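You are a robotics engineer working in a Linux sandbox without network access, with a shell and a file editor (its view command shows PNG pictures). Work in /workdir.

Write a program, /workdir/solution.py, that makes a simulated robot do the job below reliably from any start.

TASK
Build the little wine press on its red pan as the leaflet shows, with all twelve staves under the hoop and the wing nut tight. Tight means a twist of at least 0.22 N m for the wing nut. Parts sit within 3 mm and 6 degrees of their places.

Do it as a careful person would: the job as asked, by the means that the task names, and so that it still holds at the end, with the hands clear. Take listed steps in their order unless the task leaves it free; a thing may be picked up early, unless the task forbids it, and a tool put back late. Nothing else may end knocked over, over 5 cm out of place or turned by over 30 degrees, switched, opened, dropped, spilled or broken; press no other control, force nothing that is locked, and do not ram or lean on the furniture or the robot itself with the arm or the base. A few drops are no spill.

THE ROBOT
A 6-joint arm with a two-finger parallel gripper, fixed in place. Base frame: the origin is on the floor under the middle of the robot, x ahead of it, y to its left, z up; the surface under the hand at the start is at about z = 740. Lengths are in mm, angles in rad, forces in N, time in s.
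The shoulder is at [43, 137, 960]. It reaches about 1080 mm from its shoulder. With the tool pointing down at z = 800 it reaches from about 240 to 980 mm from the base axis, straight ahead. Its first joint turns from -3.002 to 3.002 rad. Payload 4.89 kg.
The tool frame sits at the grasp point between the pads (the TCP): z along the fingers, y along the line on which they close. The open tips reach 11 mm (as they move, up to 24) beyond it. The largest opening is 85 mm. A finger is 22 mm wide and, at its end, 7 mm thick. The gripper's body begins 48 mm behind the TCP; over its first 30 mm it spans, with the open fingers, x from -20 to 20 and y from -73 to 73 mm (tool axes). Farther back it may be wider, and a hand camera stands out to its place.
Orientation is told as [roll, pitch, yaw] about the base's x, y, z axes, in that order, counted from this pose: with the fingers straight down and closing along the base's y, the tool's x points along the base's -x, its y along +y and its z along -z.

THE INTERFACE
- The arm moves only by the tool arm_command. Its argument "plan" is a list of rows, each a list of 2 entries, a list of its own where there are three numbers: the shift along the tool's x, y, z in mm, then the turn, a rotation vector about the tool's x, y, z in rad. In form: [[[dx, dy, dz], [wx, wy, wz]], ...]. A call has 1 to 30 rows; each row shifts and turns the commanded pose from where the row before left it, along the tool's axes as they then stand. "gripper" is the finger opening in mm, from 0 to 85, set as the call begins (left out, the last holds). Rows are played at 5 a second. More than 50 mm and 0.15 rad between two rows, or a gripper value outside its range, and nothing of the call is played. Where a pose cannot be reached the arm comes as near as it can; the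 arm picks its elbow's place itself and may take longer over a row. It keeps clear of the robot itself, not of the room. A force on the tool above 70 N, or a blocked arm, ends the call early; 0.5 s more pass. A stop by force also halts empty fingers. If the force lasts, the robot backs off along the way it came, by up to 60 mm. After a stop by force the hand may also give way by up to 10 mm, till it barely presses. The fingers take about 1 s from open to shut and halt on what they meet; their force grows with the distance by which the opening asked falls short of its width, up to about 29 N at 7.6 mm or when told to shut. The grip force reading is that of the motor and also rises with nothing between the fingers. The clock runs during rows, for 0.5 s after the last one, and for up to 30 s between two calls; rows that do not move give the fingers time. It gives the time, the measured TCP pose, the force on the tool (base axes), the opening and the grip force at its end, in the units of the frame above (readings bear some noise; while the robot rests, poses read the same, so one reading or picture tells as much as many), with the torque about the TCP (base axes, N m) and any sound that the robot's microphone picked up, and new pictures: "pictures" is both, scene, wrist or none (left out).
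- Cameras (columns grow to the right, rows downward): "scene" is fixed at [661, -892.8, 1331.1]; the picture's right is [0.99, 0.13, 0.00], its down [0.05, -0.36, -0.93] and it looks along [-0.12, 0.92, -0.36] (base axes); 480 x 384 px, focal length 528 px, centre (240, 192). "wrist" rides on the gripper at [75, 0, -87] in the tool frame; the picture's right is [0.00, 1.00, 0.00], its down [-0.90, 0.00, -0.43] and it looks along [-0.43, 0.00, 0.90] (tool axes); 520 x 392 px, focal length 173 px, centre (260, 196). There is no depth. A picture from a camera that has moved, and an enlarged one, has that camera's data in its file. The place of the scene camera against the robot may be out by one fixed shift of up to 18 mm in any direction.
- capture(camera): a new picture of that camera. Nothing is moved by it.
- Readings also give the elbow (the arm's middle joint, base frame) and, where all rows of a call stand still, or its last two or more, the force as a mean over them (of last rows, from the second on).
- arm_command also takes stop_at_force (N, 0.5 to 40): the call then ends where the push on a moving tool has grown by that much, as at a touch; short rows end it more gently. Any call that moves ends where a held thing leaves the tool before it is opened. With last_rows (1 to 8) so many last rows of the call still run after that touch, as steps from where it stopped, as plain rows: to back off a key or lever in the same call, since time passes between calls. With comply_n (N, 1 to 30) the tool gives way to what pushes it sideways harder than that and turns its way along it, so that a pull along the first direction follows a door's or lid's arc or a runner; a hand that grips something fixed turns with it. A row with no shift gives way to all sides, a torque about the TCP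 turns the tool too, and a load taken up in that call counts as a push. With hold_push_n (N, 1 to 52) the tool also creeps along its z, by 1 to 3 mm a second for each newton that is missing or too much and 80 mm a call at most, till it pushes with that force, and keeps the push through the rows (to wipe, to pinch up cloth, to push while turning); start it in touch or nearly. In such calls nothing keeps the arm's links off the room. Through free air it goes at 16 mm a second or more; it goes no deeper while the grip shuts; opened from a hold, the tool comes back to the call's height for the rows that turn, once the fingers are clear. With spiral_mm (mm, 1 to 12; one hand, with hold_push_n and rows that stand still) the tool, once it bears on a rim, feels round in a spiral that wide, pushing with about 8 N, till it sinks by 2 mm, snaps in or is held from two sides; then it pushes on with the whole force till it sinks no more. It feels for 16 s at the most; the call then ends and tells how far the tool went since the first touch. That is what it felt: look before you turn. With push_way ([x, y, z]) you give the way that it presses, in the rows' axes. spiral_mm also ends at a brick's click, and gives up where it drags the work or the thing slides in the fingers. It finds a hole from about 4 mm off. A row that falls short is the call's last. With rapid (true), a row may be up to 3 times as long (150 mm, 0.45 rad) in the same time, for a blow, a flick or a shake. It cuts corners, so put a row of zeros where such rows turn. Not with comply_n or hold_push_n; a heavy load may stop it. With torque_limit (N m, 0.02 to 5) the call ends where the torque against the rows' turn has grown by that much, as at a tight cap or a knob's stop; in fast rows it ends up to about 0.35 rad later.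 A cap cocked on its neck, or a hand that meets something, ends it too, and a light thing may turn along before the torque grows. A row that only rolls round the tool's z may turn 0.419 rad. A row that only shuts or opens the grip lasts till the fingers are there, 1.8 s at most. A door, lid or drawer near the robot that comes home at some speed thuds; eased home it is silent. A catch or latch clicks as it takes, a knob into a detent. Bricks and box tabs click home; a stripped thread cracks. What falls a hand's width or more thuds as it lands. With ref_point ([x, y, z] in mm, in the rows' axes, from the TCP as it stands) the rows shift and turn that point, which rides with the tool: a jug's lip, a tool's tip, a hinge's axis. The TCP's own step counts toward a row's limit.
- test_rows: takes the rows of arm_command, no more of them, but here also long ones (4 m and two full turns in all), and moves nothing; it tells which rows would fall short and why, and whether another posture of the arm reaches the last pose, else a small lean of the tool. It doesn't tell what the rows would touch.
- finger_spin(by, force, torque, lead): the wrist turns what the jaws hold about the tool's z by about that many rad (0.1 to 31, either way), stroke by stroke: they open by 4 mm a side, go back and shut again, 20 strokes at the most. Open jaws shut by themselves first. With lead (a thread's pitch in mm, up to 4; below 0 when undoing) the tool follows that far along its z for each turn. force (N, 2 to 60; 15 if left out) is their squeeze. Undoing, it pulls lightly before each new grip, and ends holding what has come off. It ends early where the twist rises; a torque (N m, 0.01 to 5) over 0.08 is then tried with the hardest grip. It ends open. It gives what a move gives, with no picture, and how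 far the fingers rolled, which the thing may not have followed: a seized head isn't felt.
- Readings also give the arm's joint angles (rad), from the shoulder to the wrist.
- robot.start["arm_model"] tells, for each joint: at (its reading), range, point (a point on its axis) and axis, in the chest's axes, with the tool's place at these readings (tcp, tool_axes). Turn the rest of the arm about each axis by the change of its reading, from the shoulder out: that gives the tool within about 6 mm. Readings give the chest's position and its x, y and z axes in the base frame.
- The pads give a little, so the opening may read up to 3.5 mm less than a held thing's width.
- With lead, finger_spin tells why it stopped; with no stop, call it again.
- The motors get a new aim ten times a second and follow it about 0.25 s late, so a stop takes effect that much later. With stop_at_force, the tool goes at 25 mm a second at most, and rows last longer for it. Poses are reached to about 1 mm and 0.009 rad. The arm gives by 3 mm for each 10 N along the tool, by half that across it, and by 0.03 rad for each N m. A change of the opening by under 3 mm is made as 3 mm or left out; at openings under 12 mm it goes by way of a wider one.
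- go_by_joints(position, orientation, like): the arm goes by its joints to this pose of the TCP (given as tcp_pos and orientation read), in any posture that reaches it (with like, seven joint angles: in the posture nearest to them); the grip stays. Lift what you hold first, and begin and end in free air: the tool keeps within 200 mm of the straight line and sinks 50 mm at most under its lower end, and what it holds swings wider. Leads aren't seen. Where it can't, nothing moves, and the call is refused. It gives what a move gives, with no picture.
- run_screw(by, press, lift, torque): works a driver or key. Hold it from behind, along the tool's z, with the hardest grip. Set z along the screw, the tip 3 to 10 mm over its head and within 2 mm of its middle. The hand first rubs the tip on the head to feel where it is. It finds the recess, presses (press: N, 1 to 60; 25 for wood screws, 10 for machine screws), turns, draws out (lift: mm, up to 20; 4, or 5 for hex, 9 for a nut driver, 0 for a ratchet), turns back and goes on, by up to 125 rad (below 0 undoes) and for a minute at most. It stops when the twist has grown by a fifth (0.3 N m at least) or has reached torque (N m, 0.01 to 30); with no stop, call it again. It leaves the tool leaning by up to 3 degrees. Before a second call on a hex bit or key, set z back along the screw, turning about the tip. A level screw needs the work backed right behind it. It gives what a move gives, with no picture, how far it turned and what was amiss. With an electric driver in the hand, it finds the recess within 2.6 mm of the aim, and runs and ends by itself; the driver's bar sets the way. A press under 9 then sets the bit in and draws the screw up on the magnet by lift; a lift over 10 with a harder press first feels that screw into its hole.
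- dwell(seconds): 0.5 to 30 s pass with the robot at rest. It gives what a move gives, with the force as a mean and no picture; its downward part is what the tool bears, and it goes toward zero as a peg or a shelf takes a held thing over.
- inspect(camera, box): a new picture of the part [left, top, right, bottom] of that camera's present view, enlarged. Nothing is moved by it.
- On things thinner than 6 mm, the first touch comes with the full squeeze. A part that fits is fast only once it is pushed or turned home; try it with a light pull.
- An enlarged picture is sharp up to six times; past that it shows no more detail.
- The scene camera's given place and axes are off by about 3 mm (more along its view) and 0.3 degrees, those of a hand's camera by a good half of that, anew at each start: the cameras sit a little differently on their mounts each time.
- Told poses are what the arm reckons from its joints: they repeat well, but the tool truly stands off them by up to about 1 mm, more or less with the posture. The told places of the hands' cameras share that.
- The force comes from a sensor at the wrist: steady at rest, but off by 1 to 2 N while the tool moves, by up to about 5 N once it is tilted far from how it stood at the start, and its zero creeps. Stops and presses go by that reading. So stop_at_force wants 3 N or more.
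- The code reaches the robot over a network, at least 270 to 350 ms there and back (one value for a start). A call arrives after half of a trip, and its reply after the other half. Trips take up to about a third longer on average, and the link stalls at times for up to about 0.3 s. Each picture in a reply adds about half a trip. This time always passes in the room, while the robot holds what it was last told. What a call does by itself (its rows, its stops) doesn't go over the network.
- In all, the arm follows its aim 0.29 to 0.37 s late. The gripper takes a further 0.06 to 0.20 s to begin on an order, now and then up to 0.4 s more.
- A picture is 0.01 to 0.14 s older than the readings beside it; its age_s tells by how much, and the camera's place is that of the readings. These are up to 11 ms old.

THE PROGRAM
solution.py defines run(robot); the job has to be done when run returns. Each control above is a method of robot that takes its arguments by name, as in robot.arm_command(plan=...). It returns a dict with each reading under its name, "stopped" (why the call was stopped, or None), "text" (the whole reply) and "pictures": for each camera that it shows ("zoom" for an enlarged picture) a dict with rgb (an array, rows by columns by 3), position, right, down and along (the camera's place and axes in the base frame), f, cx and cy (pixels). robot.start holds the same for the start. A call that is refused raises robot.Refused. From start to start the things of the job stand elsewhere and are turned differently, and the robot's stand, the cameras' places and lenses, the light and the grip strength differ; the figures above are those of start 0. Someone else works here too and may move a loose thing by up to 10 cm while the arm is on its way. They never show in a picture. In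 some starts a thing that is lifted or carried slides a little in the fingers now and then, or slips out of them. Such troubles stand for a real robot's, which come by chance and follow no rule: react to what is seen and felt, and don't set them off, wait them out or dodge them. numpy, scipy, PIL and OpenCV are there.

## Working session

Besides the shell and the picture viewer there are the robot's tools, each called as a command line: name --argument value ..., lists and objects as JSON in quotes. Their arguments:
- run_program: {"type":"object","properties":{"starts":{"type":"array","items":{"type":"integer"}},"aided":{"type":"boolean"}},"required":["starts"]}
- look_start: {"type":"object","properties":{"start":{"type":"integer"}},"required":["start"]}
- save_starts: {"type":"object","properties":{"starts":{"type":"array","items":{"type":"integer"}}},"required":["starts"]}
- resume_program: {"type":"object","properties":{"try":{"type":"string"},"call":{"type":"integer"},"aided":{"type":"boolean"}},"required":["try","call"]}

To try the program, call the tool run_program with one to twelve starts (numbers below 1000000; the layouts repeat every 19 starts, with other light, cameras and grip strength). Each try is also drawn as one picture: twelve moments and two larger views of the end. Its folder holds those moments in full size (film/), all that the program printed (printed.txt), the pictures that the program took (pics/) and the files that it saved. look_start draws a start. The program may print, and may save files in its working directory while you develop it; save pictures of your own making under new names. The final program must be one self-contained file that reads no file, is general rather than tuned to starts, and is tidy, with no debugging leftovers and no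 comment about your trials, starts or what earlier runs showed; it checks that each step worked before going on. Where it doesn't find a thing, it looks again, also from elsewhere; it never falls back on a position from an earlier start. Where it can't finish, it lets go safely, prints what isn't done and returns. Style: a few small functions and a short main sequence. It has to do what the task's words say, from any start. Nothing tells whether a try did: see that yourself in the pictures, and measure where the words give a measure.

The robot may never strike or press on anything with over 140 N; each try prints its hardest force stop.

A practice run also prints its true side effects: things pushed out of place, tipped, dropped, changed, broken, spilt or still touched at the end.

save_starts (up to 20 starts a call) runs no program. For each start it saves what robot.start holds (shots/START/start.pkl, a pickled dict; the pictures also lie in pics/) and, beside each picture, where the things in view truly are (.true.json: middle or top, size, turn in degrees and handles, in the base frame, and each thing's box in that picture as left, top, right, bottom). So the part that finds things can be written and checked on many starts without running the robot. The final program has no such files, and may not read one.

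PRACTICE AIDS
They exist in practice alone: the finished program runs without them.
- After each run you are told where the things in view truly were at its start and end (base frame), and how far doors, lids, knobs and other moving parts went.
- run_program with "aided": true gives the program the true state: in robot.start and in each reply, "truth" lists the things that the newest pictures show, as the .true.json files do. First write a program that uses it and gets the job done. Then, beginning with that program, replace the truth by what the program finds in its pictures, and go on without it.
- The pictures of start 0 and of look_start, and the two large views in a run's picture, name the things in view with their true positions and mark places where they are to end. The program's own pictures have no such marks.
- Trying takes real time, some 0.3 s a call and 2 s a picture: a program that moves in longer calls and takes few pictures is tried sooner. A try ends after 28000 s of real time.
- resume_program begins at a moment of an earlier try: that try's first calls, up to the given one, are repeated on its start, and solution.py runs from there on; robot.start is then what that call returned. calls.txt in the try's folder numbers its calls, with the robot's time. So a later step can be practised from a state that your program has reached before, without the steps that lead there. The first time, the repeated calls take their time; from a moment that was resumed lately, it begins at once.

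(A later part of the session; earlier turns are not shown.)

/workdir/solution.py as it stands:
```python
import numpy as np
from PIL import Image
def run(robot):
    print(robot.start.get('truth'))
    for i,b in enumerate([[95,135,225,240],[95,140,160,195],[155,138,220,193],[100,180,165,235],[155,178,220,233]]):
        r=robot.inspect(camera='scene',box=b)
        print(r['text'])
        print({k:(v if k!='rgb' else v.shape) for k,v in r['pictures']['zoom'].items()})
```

View /workdir/tmp/a.png

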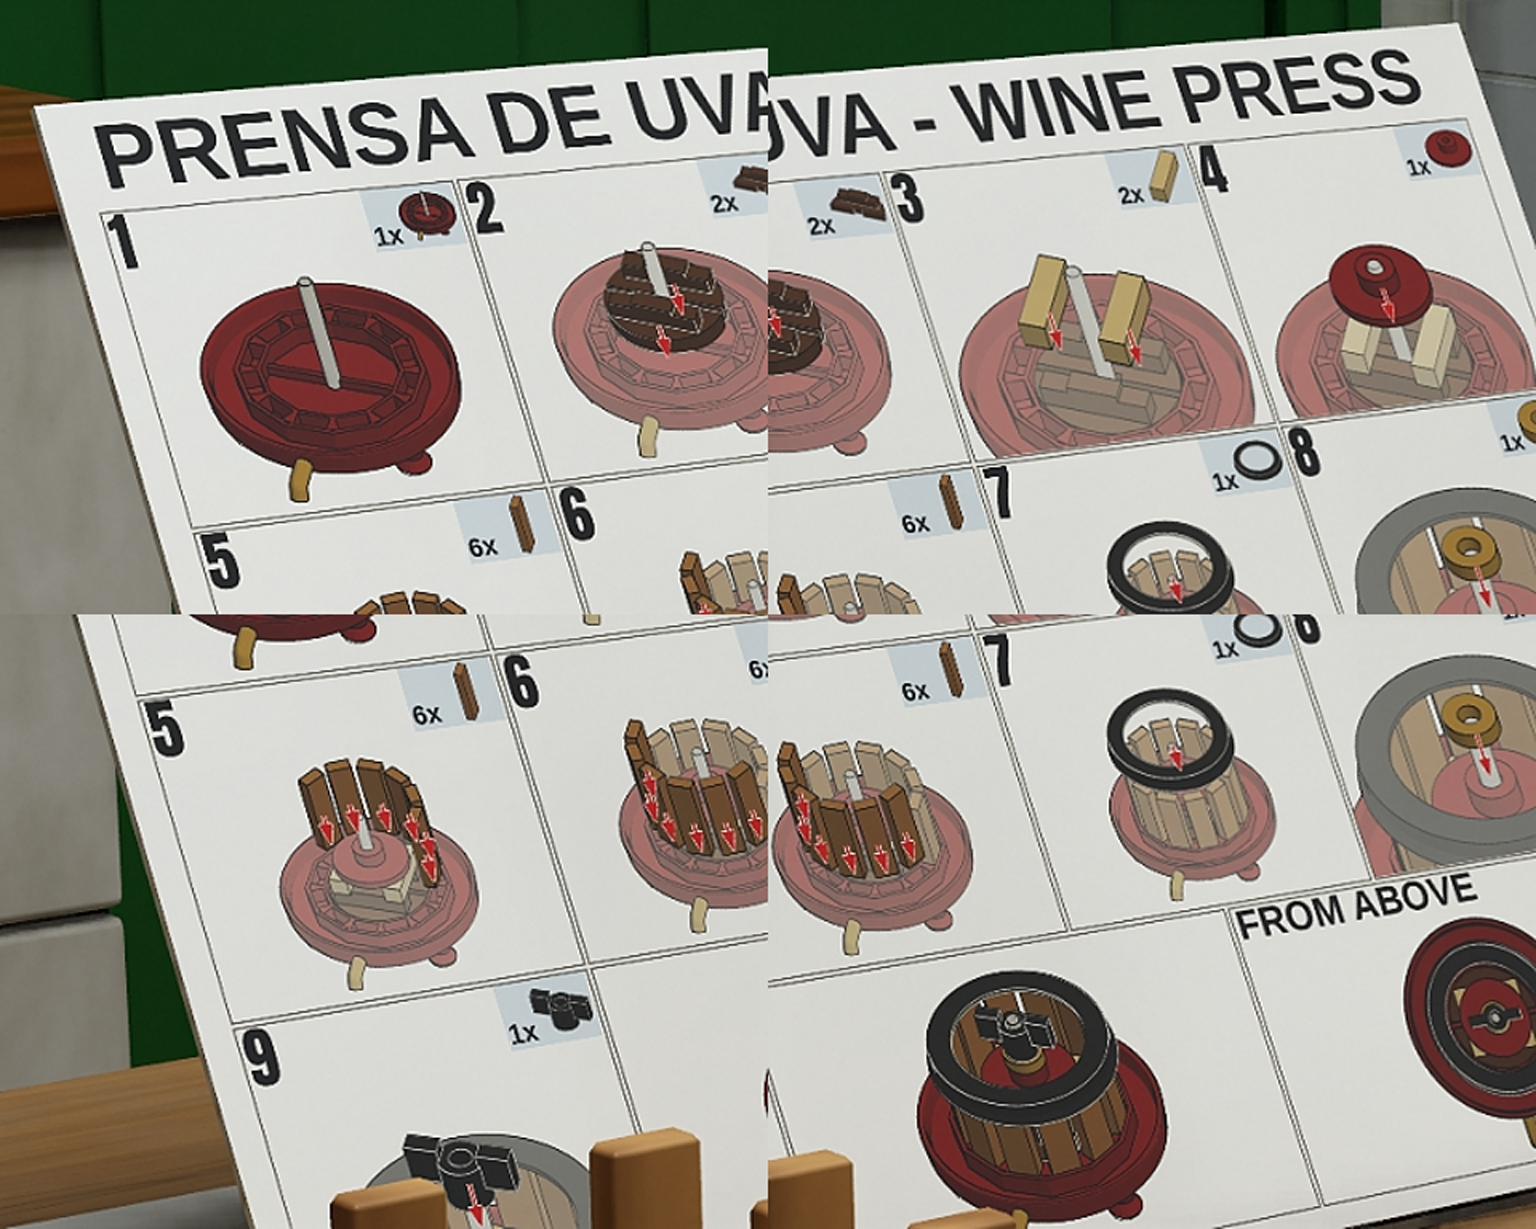

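```bash
cd /workdir; mkdir -p dev; cat > dev/base0.py <<'EOF'
import time
import numpy as np
import cv2
from scipy.spatial.transform import Rotation as Rot

DOWN = np.diag([-1.0, 1.0, -1.0])
CAM = np.array([75.0, 0.0, -87.0])

def tool_rot(rpy):
    return Rot.from_euler('xyz', rpy).as_matrix() @ DOWN

class Arm:
    def __init__(s, robot):
        s.robot = robot
        s.take(robot.start)
    def take(s, r):
        s.r = r
        s.p = np.array(r['tcp_pos'], float)
        s.R = tool_rot(r['orientation'])
        return r
    def rows(s, p0, R0, p, R, step=45, turn=0.14):
        rv = Rot.from_matrix(R0.T @ R).as_rotvec()
        n = int(max(1, np.ceil(np.linalg.norm(p - p0) / step), np.ceil(np.linalg.norm(rv) / turn)))
        out = []
        for i in range(n):
            Ri = R0 @ Rot.from_rotvec(rv * i / n).as_matrix()
            out.append([(Ri.T @ (p - p0) / n).tolist(), (rv / n).tolist()])
        return out
    def go(s, p, R=None, step=45, **kw):
        R = s.R if R is None else R
        rows = s.rows(s.p, s.R, np.array(p, float), R, step)
        for i in range(0, len(rows), 30):
            r = s.take(s.robot.arm_command(plan=rows[i:i + 30], **kw))
            if r['stopped']:
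                print('stopped', r['stopped']); break
        return r
    def show(s, tag=''):
        r = s.r
        print(tag, r['time'], r['tcp_pos'], r['orientation'], 'F', r['ft_force'], 'M', r['moment'], 'gap', r['finger_gap'], r['grip_force'], r['stopped'])

def project(pic, P):
    d = np.asarray(P, float) - pic['position']
    z = d @ pic['along']
    return np.stack([pic['cx'] + pic['f'] * (d @ pic['right']) / z, pic['cy'] + pic['f'] * (d @ pic['down']) / z], -1)

def zoom(arm, P, half):
    pic = arm.robot.capture(camera='wrist')['pictures']['wrist']
    u, v = project(pic, P)
    w = half * pic['f'] / ((np.array(P) - pic['position']) @ pic['along'])
    r = arm.robot.inspect(camera='wrist', box=[int(max(0, u - w * 1.32)), int(max(0, v - w)), int(min(520, u + w * 1.32)), int(min(392, v + w))])
    return r['pictures']['zoom']
EOF
cat dev/base0.py > solution.py; cat >> solution.py <<'EOF'
def run(robot):
    a = Arm(robot)
    T = {t['name']: t for t in robot.start['truth']}
    pan = np.array(T['press pan']['centre'])
    R = tool_rot([0,0,0])
    r = a.go([pan[0]+75, pan[1], 1050], R); a.show(); print(r['text']); print(r.keys())
    r = a.go([pan[0]+75, pan[1], 920], R, pictures='both'); a.show()
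    print([t['name'] for t in r['truth']])
    zoom(a, [pan[0], pan[1], 770], 120)
    zoom(a, [pan[0], pan[1], 770], 60)
    for x,y in [(pan[0]+75, pan[1]-250),(pan[0]+75, pan[1]+300)]:
        a.go([a.p[0],a.p[1],1000]); r = a.go([x,y,1000],R, pictures='wrist'); a.show()
        print([(t['name'],t['centre']) for t in r['truth']])
        zoom(a,[x-75,y,760],200)
    a.go([pan[0]-50,pan[1]+50,1050], tool_rot([0,-0.5,0]), pictures='both'); a.show()
EOF
```

```text
(no output)
```

run_program --starts '[2]' --aided true

```text
start 2: the program ran to its end; ended at 19 s after 15 calls; force stops 0; side effects: none; picture: runs/004_start2/film.png
truly, at the start (base frame, mm): press pan middle [627.0, -148.0, 810.0], turned 96.0 degrees; oak stave middle [746.0, 268.0, 792.0], turned -92.0 degrees; oak stave middle [744.0, 203.0, 792.0], turned -92.0 degrees; oak stave middle [742.0, 138.0, 792.0], turned -92.0 degrees; oak stave middle [740.0, 73.0, 792.0], turned -92.0 degrees; oak stave middle [681.0, 270.0, 792.0], turned -92.0 degrees; oak stave middle [679.0, 205.0, 792.0], turned -92.0 degrees; oak stave middle [677.0, 140.0, 792.0], turned -92.0 degrees; oak stave middle [675.0, 75.0, 792.0], turned -92.0 degrees; oak stave middle [616.0, 272.0, 792.0], turned -92.0 degrees; oak stave middle [614.0, 207.0, 792.0], turned -92.0 degrees; oak stave middle [612.0, 142.0, 792.0], turned -92.0 degrees; oak stave middle [610.0, 77.0, 792.0], turned -92.0 degrees; half-moon board middle [468.0, -375.0, 766.0], turned 152.0 degrees; pale block middle [558.0, 142.0, 759.0], turned -6.0 degrees; half-moon board middle [458.0, -526.0, 765.0], turned -109.0 degrees
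truly, at the end (base frame, mm): press pan middle [627.0, -148.0, 810.0], turned 96.0 degrees; oak stave middle [746.0, 268.0, 792.0], turned -92.0 degrees; oak stave middle [744.0, 203.0, 792.0], turned -92.0 degrees; oak stave middle [742.0, 138.0, 792.0], turned -92.0 degrees; oak stave middle [740.0, 73.0, 792.0], turned -92.0 degrees; oak stave middle [681.0, 270.0, 792.0], turned -92.0 degrees; oak stave middle [679.0, 205.0, 792.0], turned -92.0 degrees; oak stave middle [677.0, 140.0, 792.0], turned -92.0 degrees; oak stave middle [675.0, 75.0, 792.0], turned -92.0 degrees; oak stave middle [616.0, 272.0, 792.0], turned -92.0 degrees; oak stave middle [614.0, 207.0, 792.0], turned -92.0 degrees; oak stave middle [612.0, 142.0, 792.0], turned -92.0 degrees; oak stave middle [610.0, 77.0, 792.0], turned -92.0 degrees; half-moon board middle [468.0, -375.0, 766.0], turned 152.0 degrees; pale block middle [558.0, 142.0, 759.0], turned -6.0 degrees; half-moon board middle [458.0, -526.0, 765.0], turned -109.0 degrees
tion: [0.002, 0.0, 0.0]
ft_force: [0.2, -0.3, 0.3]
moment: [0.04, 0.03, 0.01]
finger_gap: 85.2
grip_force: 0.1
joint angles: [-0.433, 0.38, 0.0, 1.351, 1.73, 1.569, -0.431]
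elbow: [206.2, -60.0, 1355.0]
joints allow a turn about the tool's z of: [3.491, -2.618]
chest position: [-0.0, 0.0, 960.0]
chest axes: [[1.0, -0.0001, 0.0], [0.0001, 1.0, 0.0], [0.0, 0.0, 1.0]]
dict_keys(['stopped', 'text', 'time', 'tcp_pos', 'orientation', 'ft_force', 'moment', 'finger_gap', 'grip_force', 'joint angles', 'elbow', "joints allow a turn about the tool's z of", 'chest position', 'chest axes', 'truth', 'pictures'])
 3.6 [701.3, -148.3, 920.3] [0.0, 0.0, 0.0] F [0.2, 0.0, 0.3] M [0.02, 0.03, 0.02] gap 85.2 0.1 None
['press pan', 'oak stave', 'oak stave', 'oak stave', 'oak stave', 'oak stave', 'oak stave', 'oak stave', 'oak stave', 'oak stave', 'oak stave', 'oak stave', 'oak stave', 'half-moon board', 'pale block', 'half-moon board']
 9.2 [702.4, -398.1, 1001.0] [-0.002, 0.004, 0.0] F [0.1, 0.1, -0.3] M [0.0, 0.03, 0.02] gap 85.2 0.2 None
[('press pan', [627.0, -148.0, 810.0]), ('oak stave', [746.0, 268.0, 792.0]), ('oak stave', [744.0, 203.0, 792.0]), ('oak stave', [742.0, 138.0, 792.0]), ('oak stave', [740.0, 73.0, 792.0]), ('oak stave', [681.0, 270.0, 792.0]), ('oak stave', [679.0, 205.0, 792.0]), ('oak stave', [677.0, 140.0, 792.0]), ('oak stave', [675.0, 75.0, 792.0]), ('oak stave', [616.0, 272.0, 792.0]), ('oak stave', [614.0, 207.0, 792.0]), ('oak stave', [612.0, 142.0, 792.0]), ('oak stave', [610.0, 77.0, 792.0]), ('half-moon board', [468.0, -375.0, 766.0]), ('pale block', [558.0, 142.0, 759.0]), ('half-moon board', [458.0, -526.0, 765.0])]
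 14.9 [703.0, 152.8, 1001.0] [-0.003, 0.0, -0.002] F [-0.3, -0.4, 0.3] M [0.07, -0.03, 0.02] gap 85.2 0.0 None
[('press pan', [627.0, -148.0, 810.0]), ('oak stave', [746.0, 268.0, 792.0]), ('oak stave', [744.0, 203.0, 792.0]), ('oak stave', [742.0, 138.0, 792.0]), ('oak stave', [740.0, 73.0, 792.0]), ('oak stave', [681.0, 270.0, 792.0]), ('oak stave', [679.0, 205.0, 792.0]), ('oak stave', [677.0, 140.0, 792.0]), ('oak stave', [675.0, 75.0, 792.0]), ('oak stave', [616.0, 272.0, 792.0]), ('oak stave', [614.0, 207.0, 792.0]), ('oak stave', [612.0, 142.0, 792.0]), ('oak stave', [610.0, 77.0, 792.0]), ('half-moon board', [468.0, -375.0, 766.0]), ('pale block', [558.0, 142.0, 759.0]), ('half-moon board', [458.0, -526.0, 765.0])]
 18.3 [577.2, -98.9, 1048.9] [0.007, -0.499, 0.0] F [-0.1, -0.4, 1.0] M [0.03, 0.06, 0.04] gap 85.2 0.1 None
```

```bash
cd /workdir; cat > dev/mont.py <<'EOF'
import cv2,numpy as np,glob,sys,os
def mont(files,cols,scale=1.0,out='/workdir/tmp/a.png',size=None):
    I=[]
    for f in files:
        im=cv2.imread(f) if isinstance(f,str) else f
        if size is None: size=(im.shape[1],im.shape[0])
        s=min(size[0]/im.shape[1],size[1]/im.shape[0])*scale
        im=cv2.resize(im,None,fx=s,fy=s,interpolation=cv2.INTER_CUBIC if s>1 else cv2.INTER_AREA)
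        c=np.zeros((int(size[1]*scale)+2,int(size[0]*scale)+2,3),np.uint8); c[:im.shape[0],:im.shape[1]]=im
        if isinstance(f,str): cv2.putText(c,os.path.basename(f)[:-4],(3,14),0,0.5,(0,255,255),1)
        I.append(c)
    while len(I)%cols: I.append(I[0]*0)
    cv2.imwrite(out,np.vstack([np.hstack(I[i:i+cols]) for i in range(0,len(I),cols)]))
if __name__=='__main__':
    mont(sys.argv[3:],int(sys.argv[1]),float(sys.argv[2]))
EOF
ls runs/004_start2/pics/*.png; python3 dev/mont.py 3 1.25 $(ls runs/004_start2/pics/*zoom.png) $(ls runs/004_start2/pics/015*.png)
```

```text
runs/004_start2/pics/000_scene.png
runs/004_start2/pics/000_wrist.png
runs/004_start2/pics/002_scene.png
runs/004_start2/pics/002_wrist.png
runs/004_start2/pics/003_wrist.png
runs/004_start2/pics/004_zoom.png
runs/004_start2/pics/005_wrist.png
runs/004_start2/pics/006_zoom.png
runs/004_start2/pics/008_wrist.png
runs/004_start2/pics/010_wrist.png
runs/004_start2/pics/011_zoom.png
runs/004_start2/pics/013_wrist.png
runs/004_start2/pics/015_wrist.png
runs/004_start2/pics/016_zoom.png
runs/004_start2/pics/017_scene.png
runs/004_start2/pics/017_wrist.png
```

View /workdir/tmp/a.png

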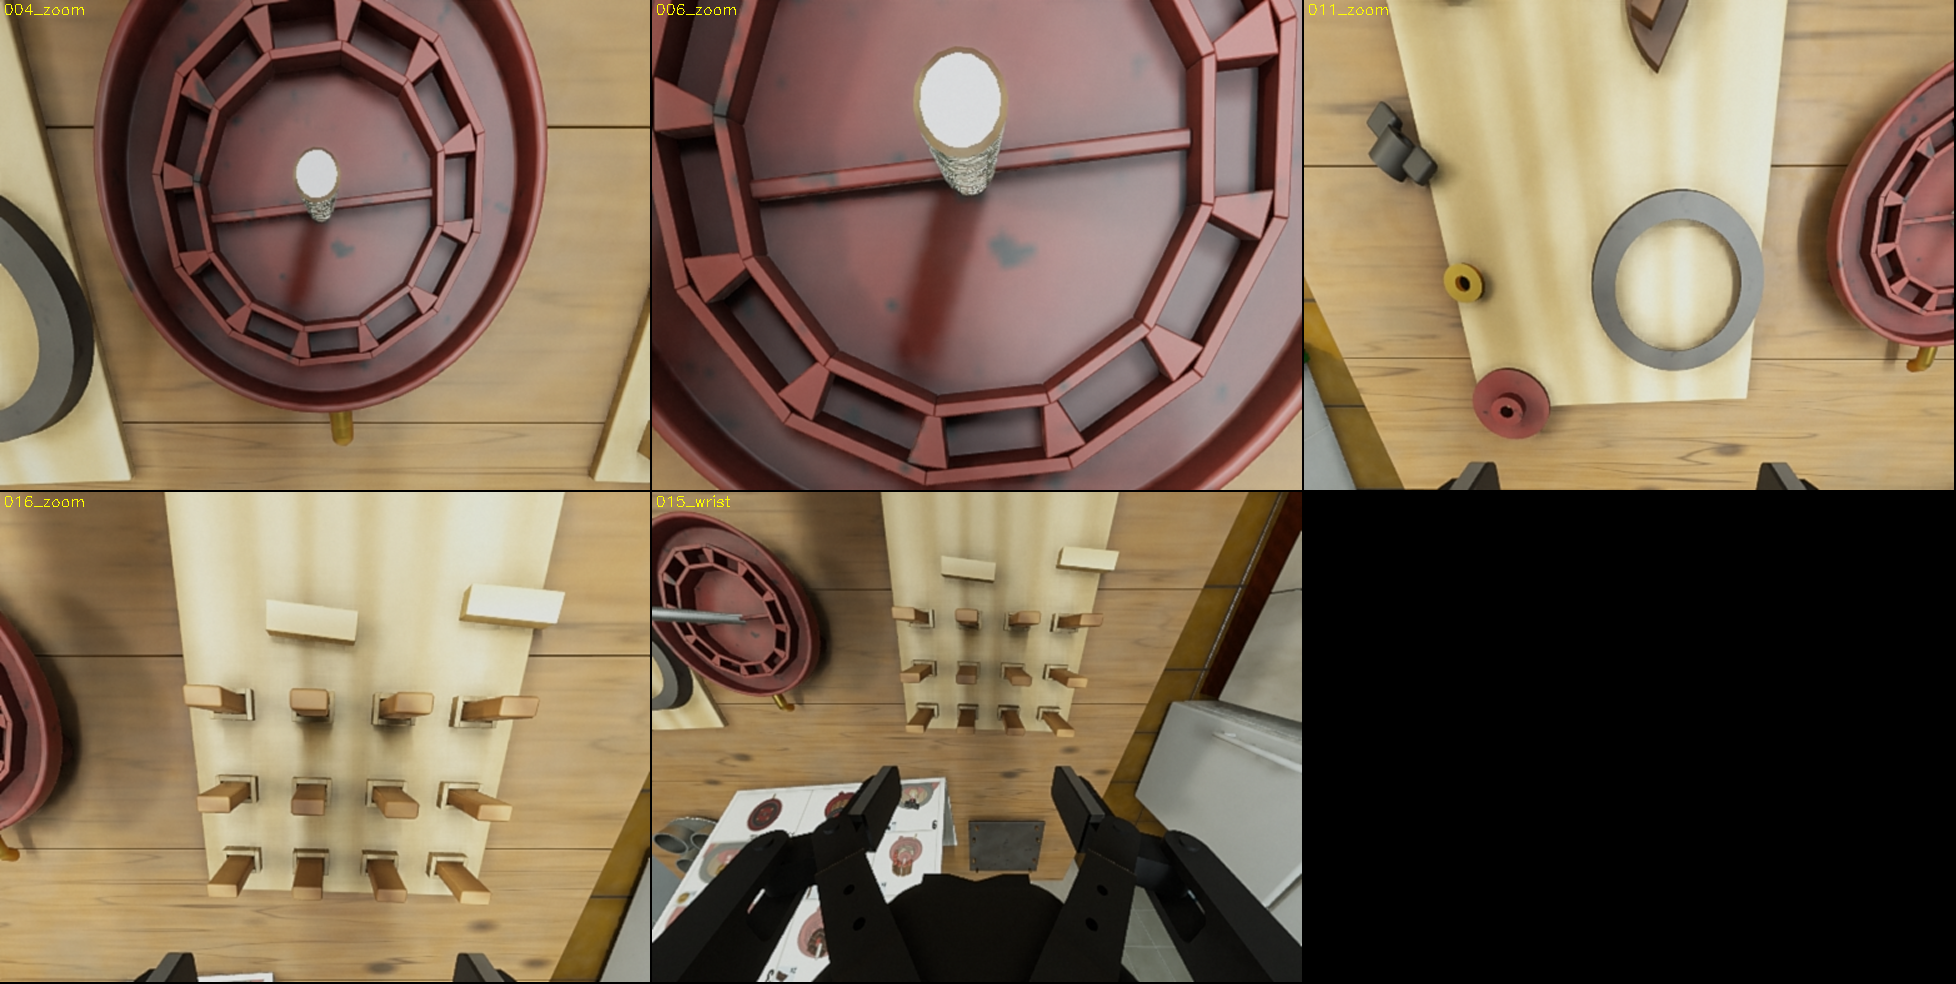

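```bash
cd /workdir; cat > dev/viz.py <<'EOF'
import cv2,numpy as np,json,glob,os
def load(f):
    f=f[:-4] if f.endswith('.png') else f
    d=json.load(open(f+'.json'))
    for k in ('position','right','down','along'): d[k]=np.array(d[k],float)
    d['rgb']=cv2.imread(f+'.png')[...,::-1].copy()
    return d
def project(pic,P):
    d=np.asarray(P,float)-pic['position']; z=d@pic['along']
    return np.stack([pic['cx']+pic['f']*(d@pic['right'])/z,pic['cy']+pic['f']*(d@pic['down'])/z],-1)
def ray(pic,u,v):
    return pic['along']+pic['right']*(u-pic['cx'])/pic['f']+pic['down']*(v-pic['cy'])/pic['f']
def hit(pic,u,v,z):
    d=ray(pic,u,v); return pic['position']+d*(z-pic['position'][2])/d[2]
def plane(pic,o,ex,ey,hx,hy,res,grid=10,lab=None):
    "image with columns along ex, rows along -ey"
    o,ex,ey=map(lambda a:np.array(a,float),(o,ex,ey))
    xs=np.arange(-hx,hx+1e-6,res); ys=np.arange(hy,-hy-1e-6,-res)
    P=o+xs[None,:,None]*ex+ys[:,None,None]*ey
    uv=(project(pic,P)-0.5).astype(np.float32)
    im=cv2.remap(pic['rgb'][...,::-1].copy(),uv[...,0],uv[...,1],cv2.INTER_CUBIC)
    if grid:
        lab=lab or (0,0)
        for g in np.arange(np.ceil((lab[0]-hx)/grid)*grid,lab[0]+hx,grid):
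            c=int(round((g-lab[0]+hx)/res)); cv2.putText(im,'%d'%g,(c-8,10),0,0.35,(255,255,0),1)
            for h in np.arange(np.ceil((lab[1]-hy)/grid)*grid,lab[1]+hy,grid):
                r=int(round((hy-(h-lab[1]))/res)); cv2.drawMarker(im,(c,r),(255,255,0),cv2.MARKER_CROSS,4,1)
        for h in np.arange(np.ceil((lab[1]-hy)/grid)*grid,lab[1]+hy,grid):
            r=int(round((hy-(h-lab[1]))/res)); cv2.putText(im,'%d'%h,(0,r+4),0,0.35,(255,255,0),1)
    return im
def top(pic,c,z,half,res,yaw=0,grid=10,absolute=False):
    ex=np.array([np.cos(yaw),np.sin(yaw),0]);ey=np.array([-np.sin(yaw),np.cos(yaw),0])
    return plane(pic,[c[0],c[1],z],ex,ey,half,half,res,grid,(c[0],c[1]) if absolute else None)
def side(pic,c,hx,hz,res,grid=10,ex=None):
    if ex is None:
        d=np.array(c)-pic['position']; ex=np.array([d[1],-d[0],0]); ex/=np.linalg.norm(ex)
    return plane(pic,c,ex,[0,0,1],hx,hz,res,grid,(0,c[2]))
EOF
python3 -c "
import sys;sys.path.insert(0,'dev')
from viz import *
p=load('shots/1/pics/000_wrist.png')
cv2.imwrite('tmp/a.png',top(p,(380,-560),765,450,1,grid=50,absolute=True))
"
```

```text
(no output)
```

View /workdir/tmp/a.png

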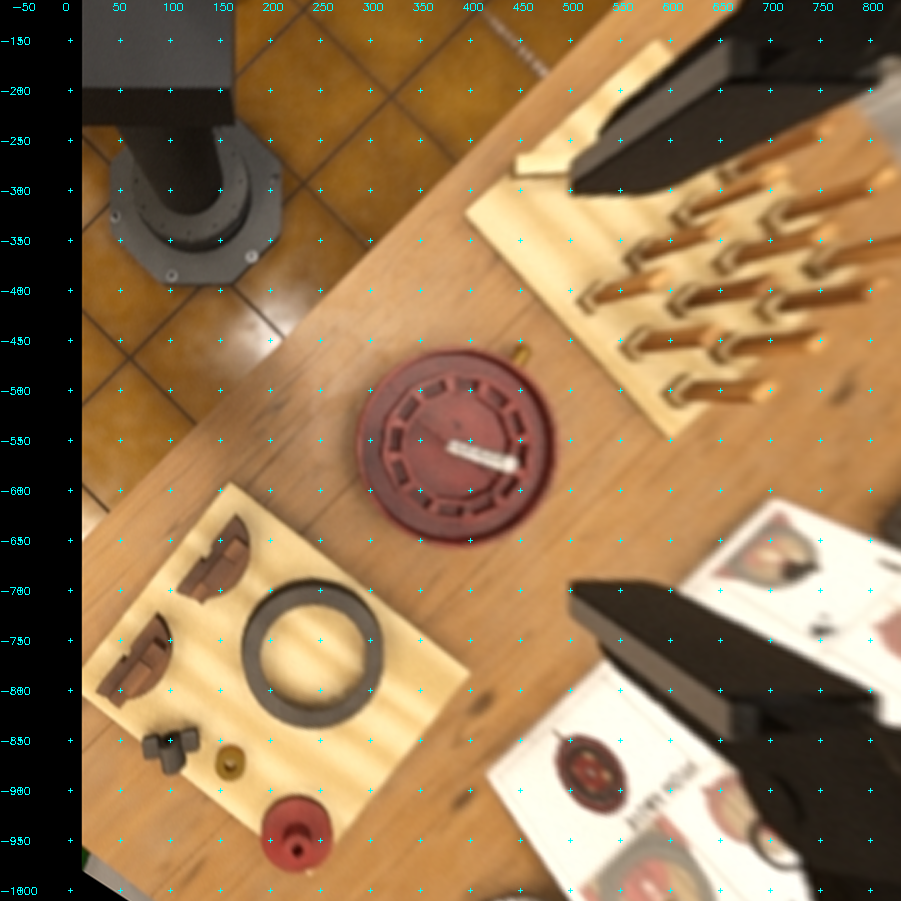

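```bash
cd /workdir; cat dev/base0.py > solution.py; cat >> solution.py <<'EOF'
def szoom(a,P,half):
    pic=a.robot.start['pictures']['scene']
    u,v=project(pic,P); w=half*pic['f']/((np.array(P)-pic['position'])@pic['along'])
    a.robot.inspect(camera='scene',box=[int(u-w*1.25),int(v-w),int(u+w*1.25),int(v+w)])
def run(robot):
    a = Arm(robot)
    parts={'pan':(380,-555,790,110),'moon1':(148,-672,765,60),'moon2':(65,-770,765,60),'hoop':(241,-760,760,80),'nut':(100,-858,765,40),'washer':(160,-875,755,30),'plate':(226,-942,760,45),'block':(624,-190,760,50),'stave':(582,-359,800,60)}
    for n,(x,y,z,h) in parts.items():
        szoom(a,(x,y,z),h)
    for n,(x,y,z,h) in parts.items():
        yaw=np.arctan2(y,x)+ (np.pi/2 if np.hypot(x,y)>800 else 0)
        R=tool_rot([0,0,yaw])
        a.go([a.p[0],a.p[1],940])
        p=np.array([x,y,0])-R@CAM; p[2]=940
        a.go(p,R)
        if n!='pan' and n!='stave':
            p[2]=850; a.go(p,R)
        a.show(n)
        zoom(a,(x,y,z),h)
EOF
```

```text
(no output)
```

run_program --starts '[1]'

```text
start 1: the program ran to its end; ended at 61 s after 52 calls; force stops 0; side effects: none; picture: runs/005_start1/film.png
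truly, at the start (base frame, mm): press pan middle [388.0, -541.0, 810.0], turned 143.0 degrees; oak stave middle [766.0, -368.0, 792.0], turned -138.0 degrees; oak stave middle [718.0, -412.0, 792.0], turned -138.0 degrees; oak stave middle [670.0, -455.0, 792.0], turned -138.0 degrees; oak stave middle [622.0, -499.0, 792.0], turned -138.0 degrees; oak stave middle [722.0, -320.0, 792.0], turned -138.0 degrees; oak stave middle [674.0, -364.0, 792.0], turned -138.0 degrees; oak stave middle [626.0, -407.0, 792.0], turned -138.0 degrees; oak stave middle [578.0, -451.0, 792.0], turned -138.0 degrees; oak stave middle [679.0, -272.0, 792.0], turned -138.0 degrees; oak stave middle [630.0, -316.0, 792.0], turned -138.0 degrees; oak stave middle [582.0, -359.0, 792.0], turned -138.0 degrees; oak stave middle [534.0, -403.0, 792.0], turned -138.0 degrees; half-moon board middle [151.0, -678.0, 766.0], turned -129.0 degrees; pale block middle [624.0, -190.0, 759.0], turned -19.0 degrees; half-moon board middle [70.0, -780.0, 766.0], turned -129.0 degrees
truly, at the end (base frame, mm): press pan middle [388.0, -541.0, 810.0], turned 143.0 degrees; oak stave middle [766.0, -368.0, 792.0], turned -138.0 degrees; oak stave middle [718.0, -412.0, 792.0], turned -138.0 degrees; oak stave middle [670.0, -455.0, 792.0], turned -138.0 degrees; oak stave middle [622.0, -499.0, 792.0], turned -138.0 degrees; oak stave middle [722.0, -320.0, 792.0], turned -138.0 degrees; oak stave middle [674.0, -364.0, 792.0], turned -138.0 degrees; oak stave middle [626.0, -407.0, 792.0], turned -138.0 degrees; oak stave middle [578.0, -451.0, 792.0], turned -138.0 degrees; oak stave middle [679.0, -272.0, 792.0], turned -138.0 degrees; oak stave middle [630.0, -316.0, 792.0], turned -138.0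 degrees; oak stave middle [582.0, -359.0, 792.0], turned -138.0 degrees; oak stave middle [534.0, -403.0, 792.0], turned -138.0 degrees; half-moon board middle [151.0, -678.0, 766.0], turned -129.0 degrees; pale block middle [624.0, -190.0, 759.0], turned -19.0 degrees; half-moon board middle [70.0, -780.0, 766.0], turned -129.0 degrees
pan 9.1 [422.7, -615.9, 939.6] [0.0, -0.002, -0.969] F [-0.2, 0.3, 0.0] M [-0.07, -0.02, 0.0] gap 85.2 0.0 None
moon1 15.3 [164.7, -745.2, 850.4] [-0.005, 0.0, -1.352] F [-0.1, 0.1, 0.5] M [0.0, 0.0, 0.02] gap 85.2 0.0 None
moon2 20.9 [71.6, -845.6, 850.8] [-0.003, -0.003, -1.488] F [0.4, 0.2, 0.2] M [-0.03, 0.08, 0.01] gap 85.2 0.1 None
hoop 27.1 [263.5, -831.7, 849.8] [0.0, 0.0, -1.267] F [0.1, -0.2, 0.3] M [0.03, 0.02, 0.01] gap 85.2 0.1 None
nut 34.1 [174.4, -849.0, 850.4] [0.002, 0.002, 0.121] F [0.0, -0.1, 0.4] M [0.01, 0.0, 0.01] gap 85.2 0.0 None
washer 39.6 [233.7, -862.1, 850.3] [-0.002, -0.003, 0.183] F [0.1, 0.1, 0.5] M [0.0, 0.04, 0.04] gap 85.2 0.0 None
plate 44.5 [253.6, -879.3, 931.3] [-0.005, -0.003, 0.201] F [-0.2, 0.1, 0.4] M [-0.01, -0.01, 0.0] gap 85.2 0.0 None
block 54.1 [695.7, -211.5, 849.6] [0.003, 0.0, -0.297] F [0.2, 0.0, 0.7] M [0.01, 0.02, 0.01] gap 85.2 0.1 None
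stave 59.8 [645.8, -397.8, 939.0] [0.0, 0.0, -0.555] F [0.2, 0.5, 0.4] M [-0.07, 0.04, 0.02] gap 85.2 0.0 None
```

```bash
cd /workdir; Z=$(ls runs/005_start1/pics/*zoom.png); python3 dev/mont.py 3 1.1 $(echo "$Z" | head -9); cp tmp/a.png tmp/b.png;  python3 - <<'EOF'
import sys;sys.path.insert(0,'dev')
from viz import *;from mont import mont
f=sorted(glob.glob('runs/005_start1/pics/*zoom.png'))[9:]
parts={'pan':(380,-555,775,110),'moon1':(148,-672,765,60),'moon2':(65,-770,765,60),'hoop':(241,-760,765,80),'nut':(100,-858,765,40),'washer':(160,-875,755,30),'plate':(226,-942,760,45),'block':(624,-190,768,50),'stave':(582,-359,835,40)}
I=[top(load(x),p[:2],p[2],p[3],p[3]/270,grid=10 if p[3]<70 else 20,absolute=True) for x,p in zip(f,parts.values())]
mont(I,3);print(f)
EOF
```

```text
['runs/005_start1/pics/014_zoom.png', 'runs/005_start1/pics/020_zoom.png', 'runs/005_start1/pics/026_zoom.png', 'runs/005_start1/pics/032_zoom.png', 'runs/005_start1/pics/038_zoom.png', 'runs/005_start1/pics/044_zoom.png', 'runs/005_start1/pics/050_zoom.png', 'runs/005_start1/pics/056_zoom.png', 'runs/005_start1/pics/061_zoom.png']
```

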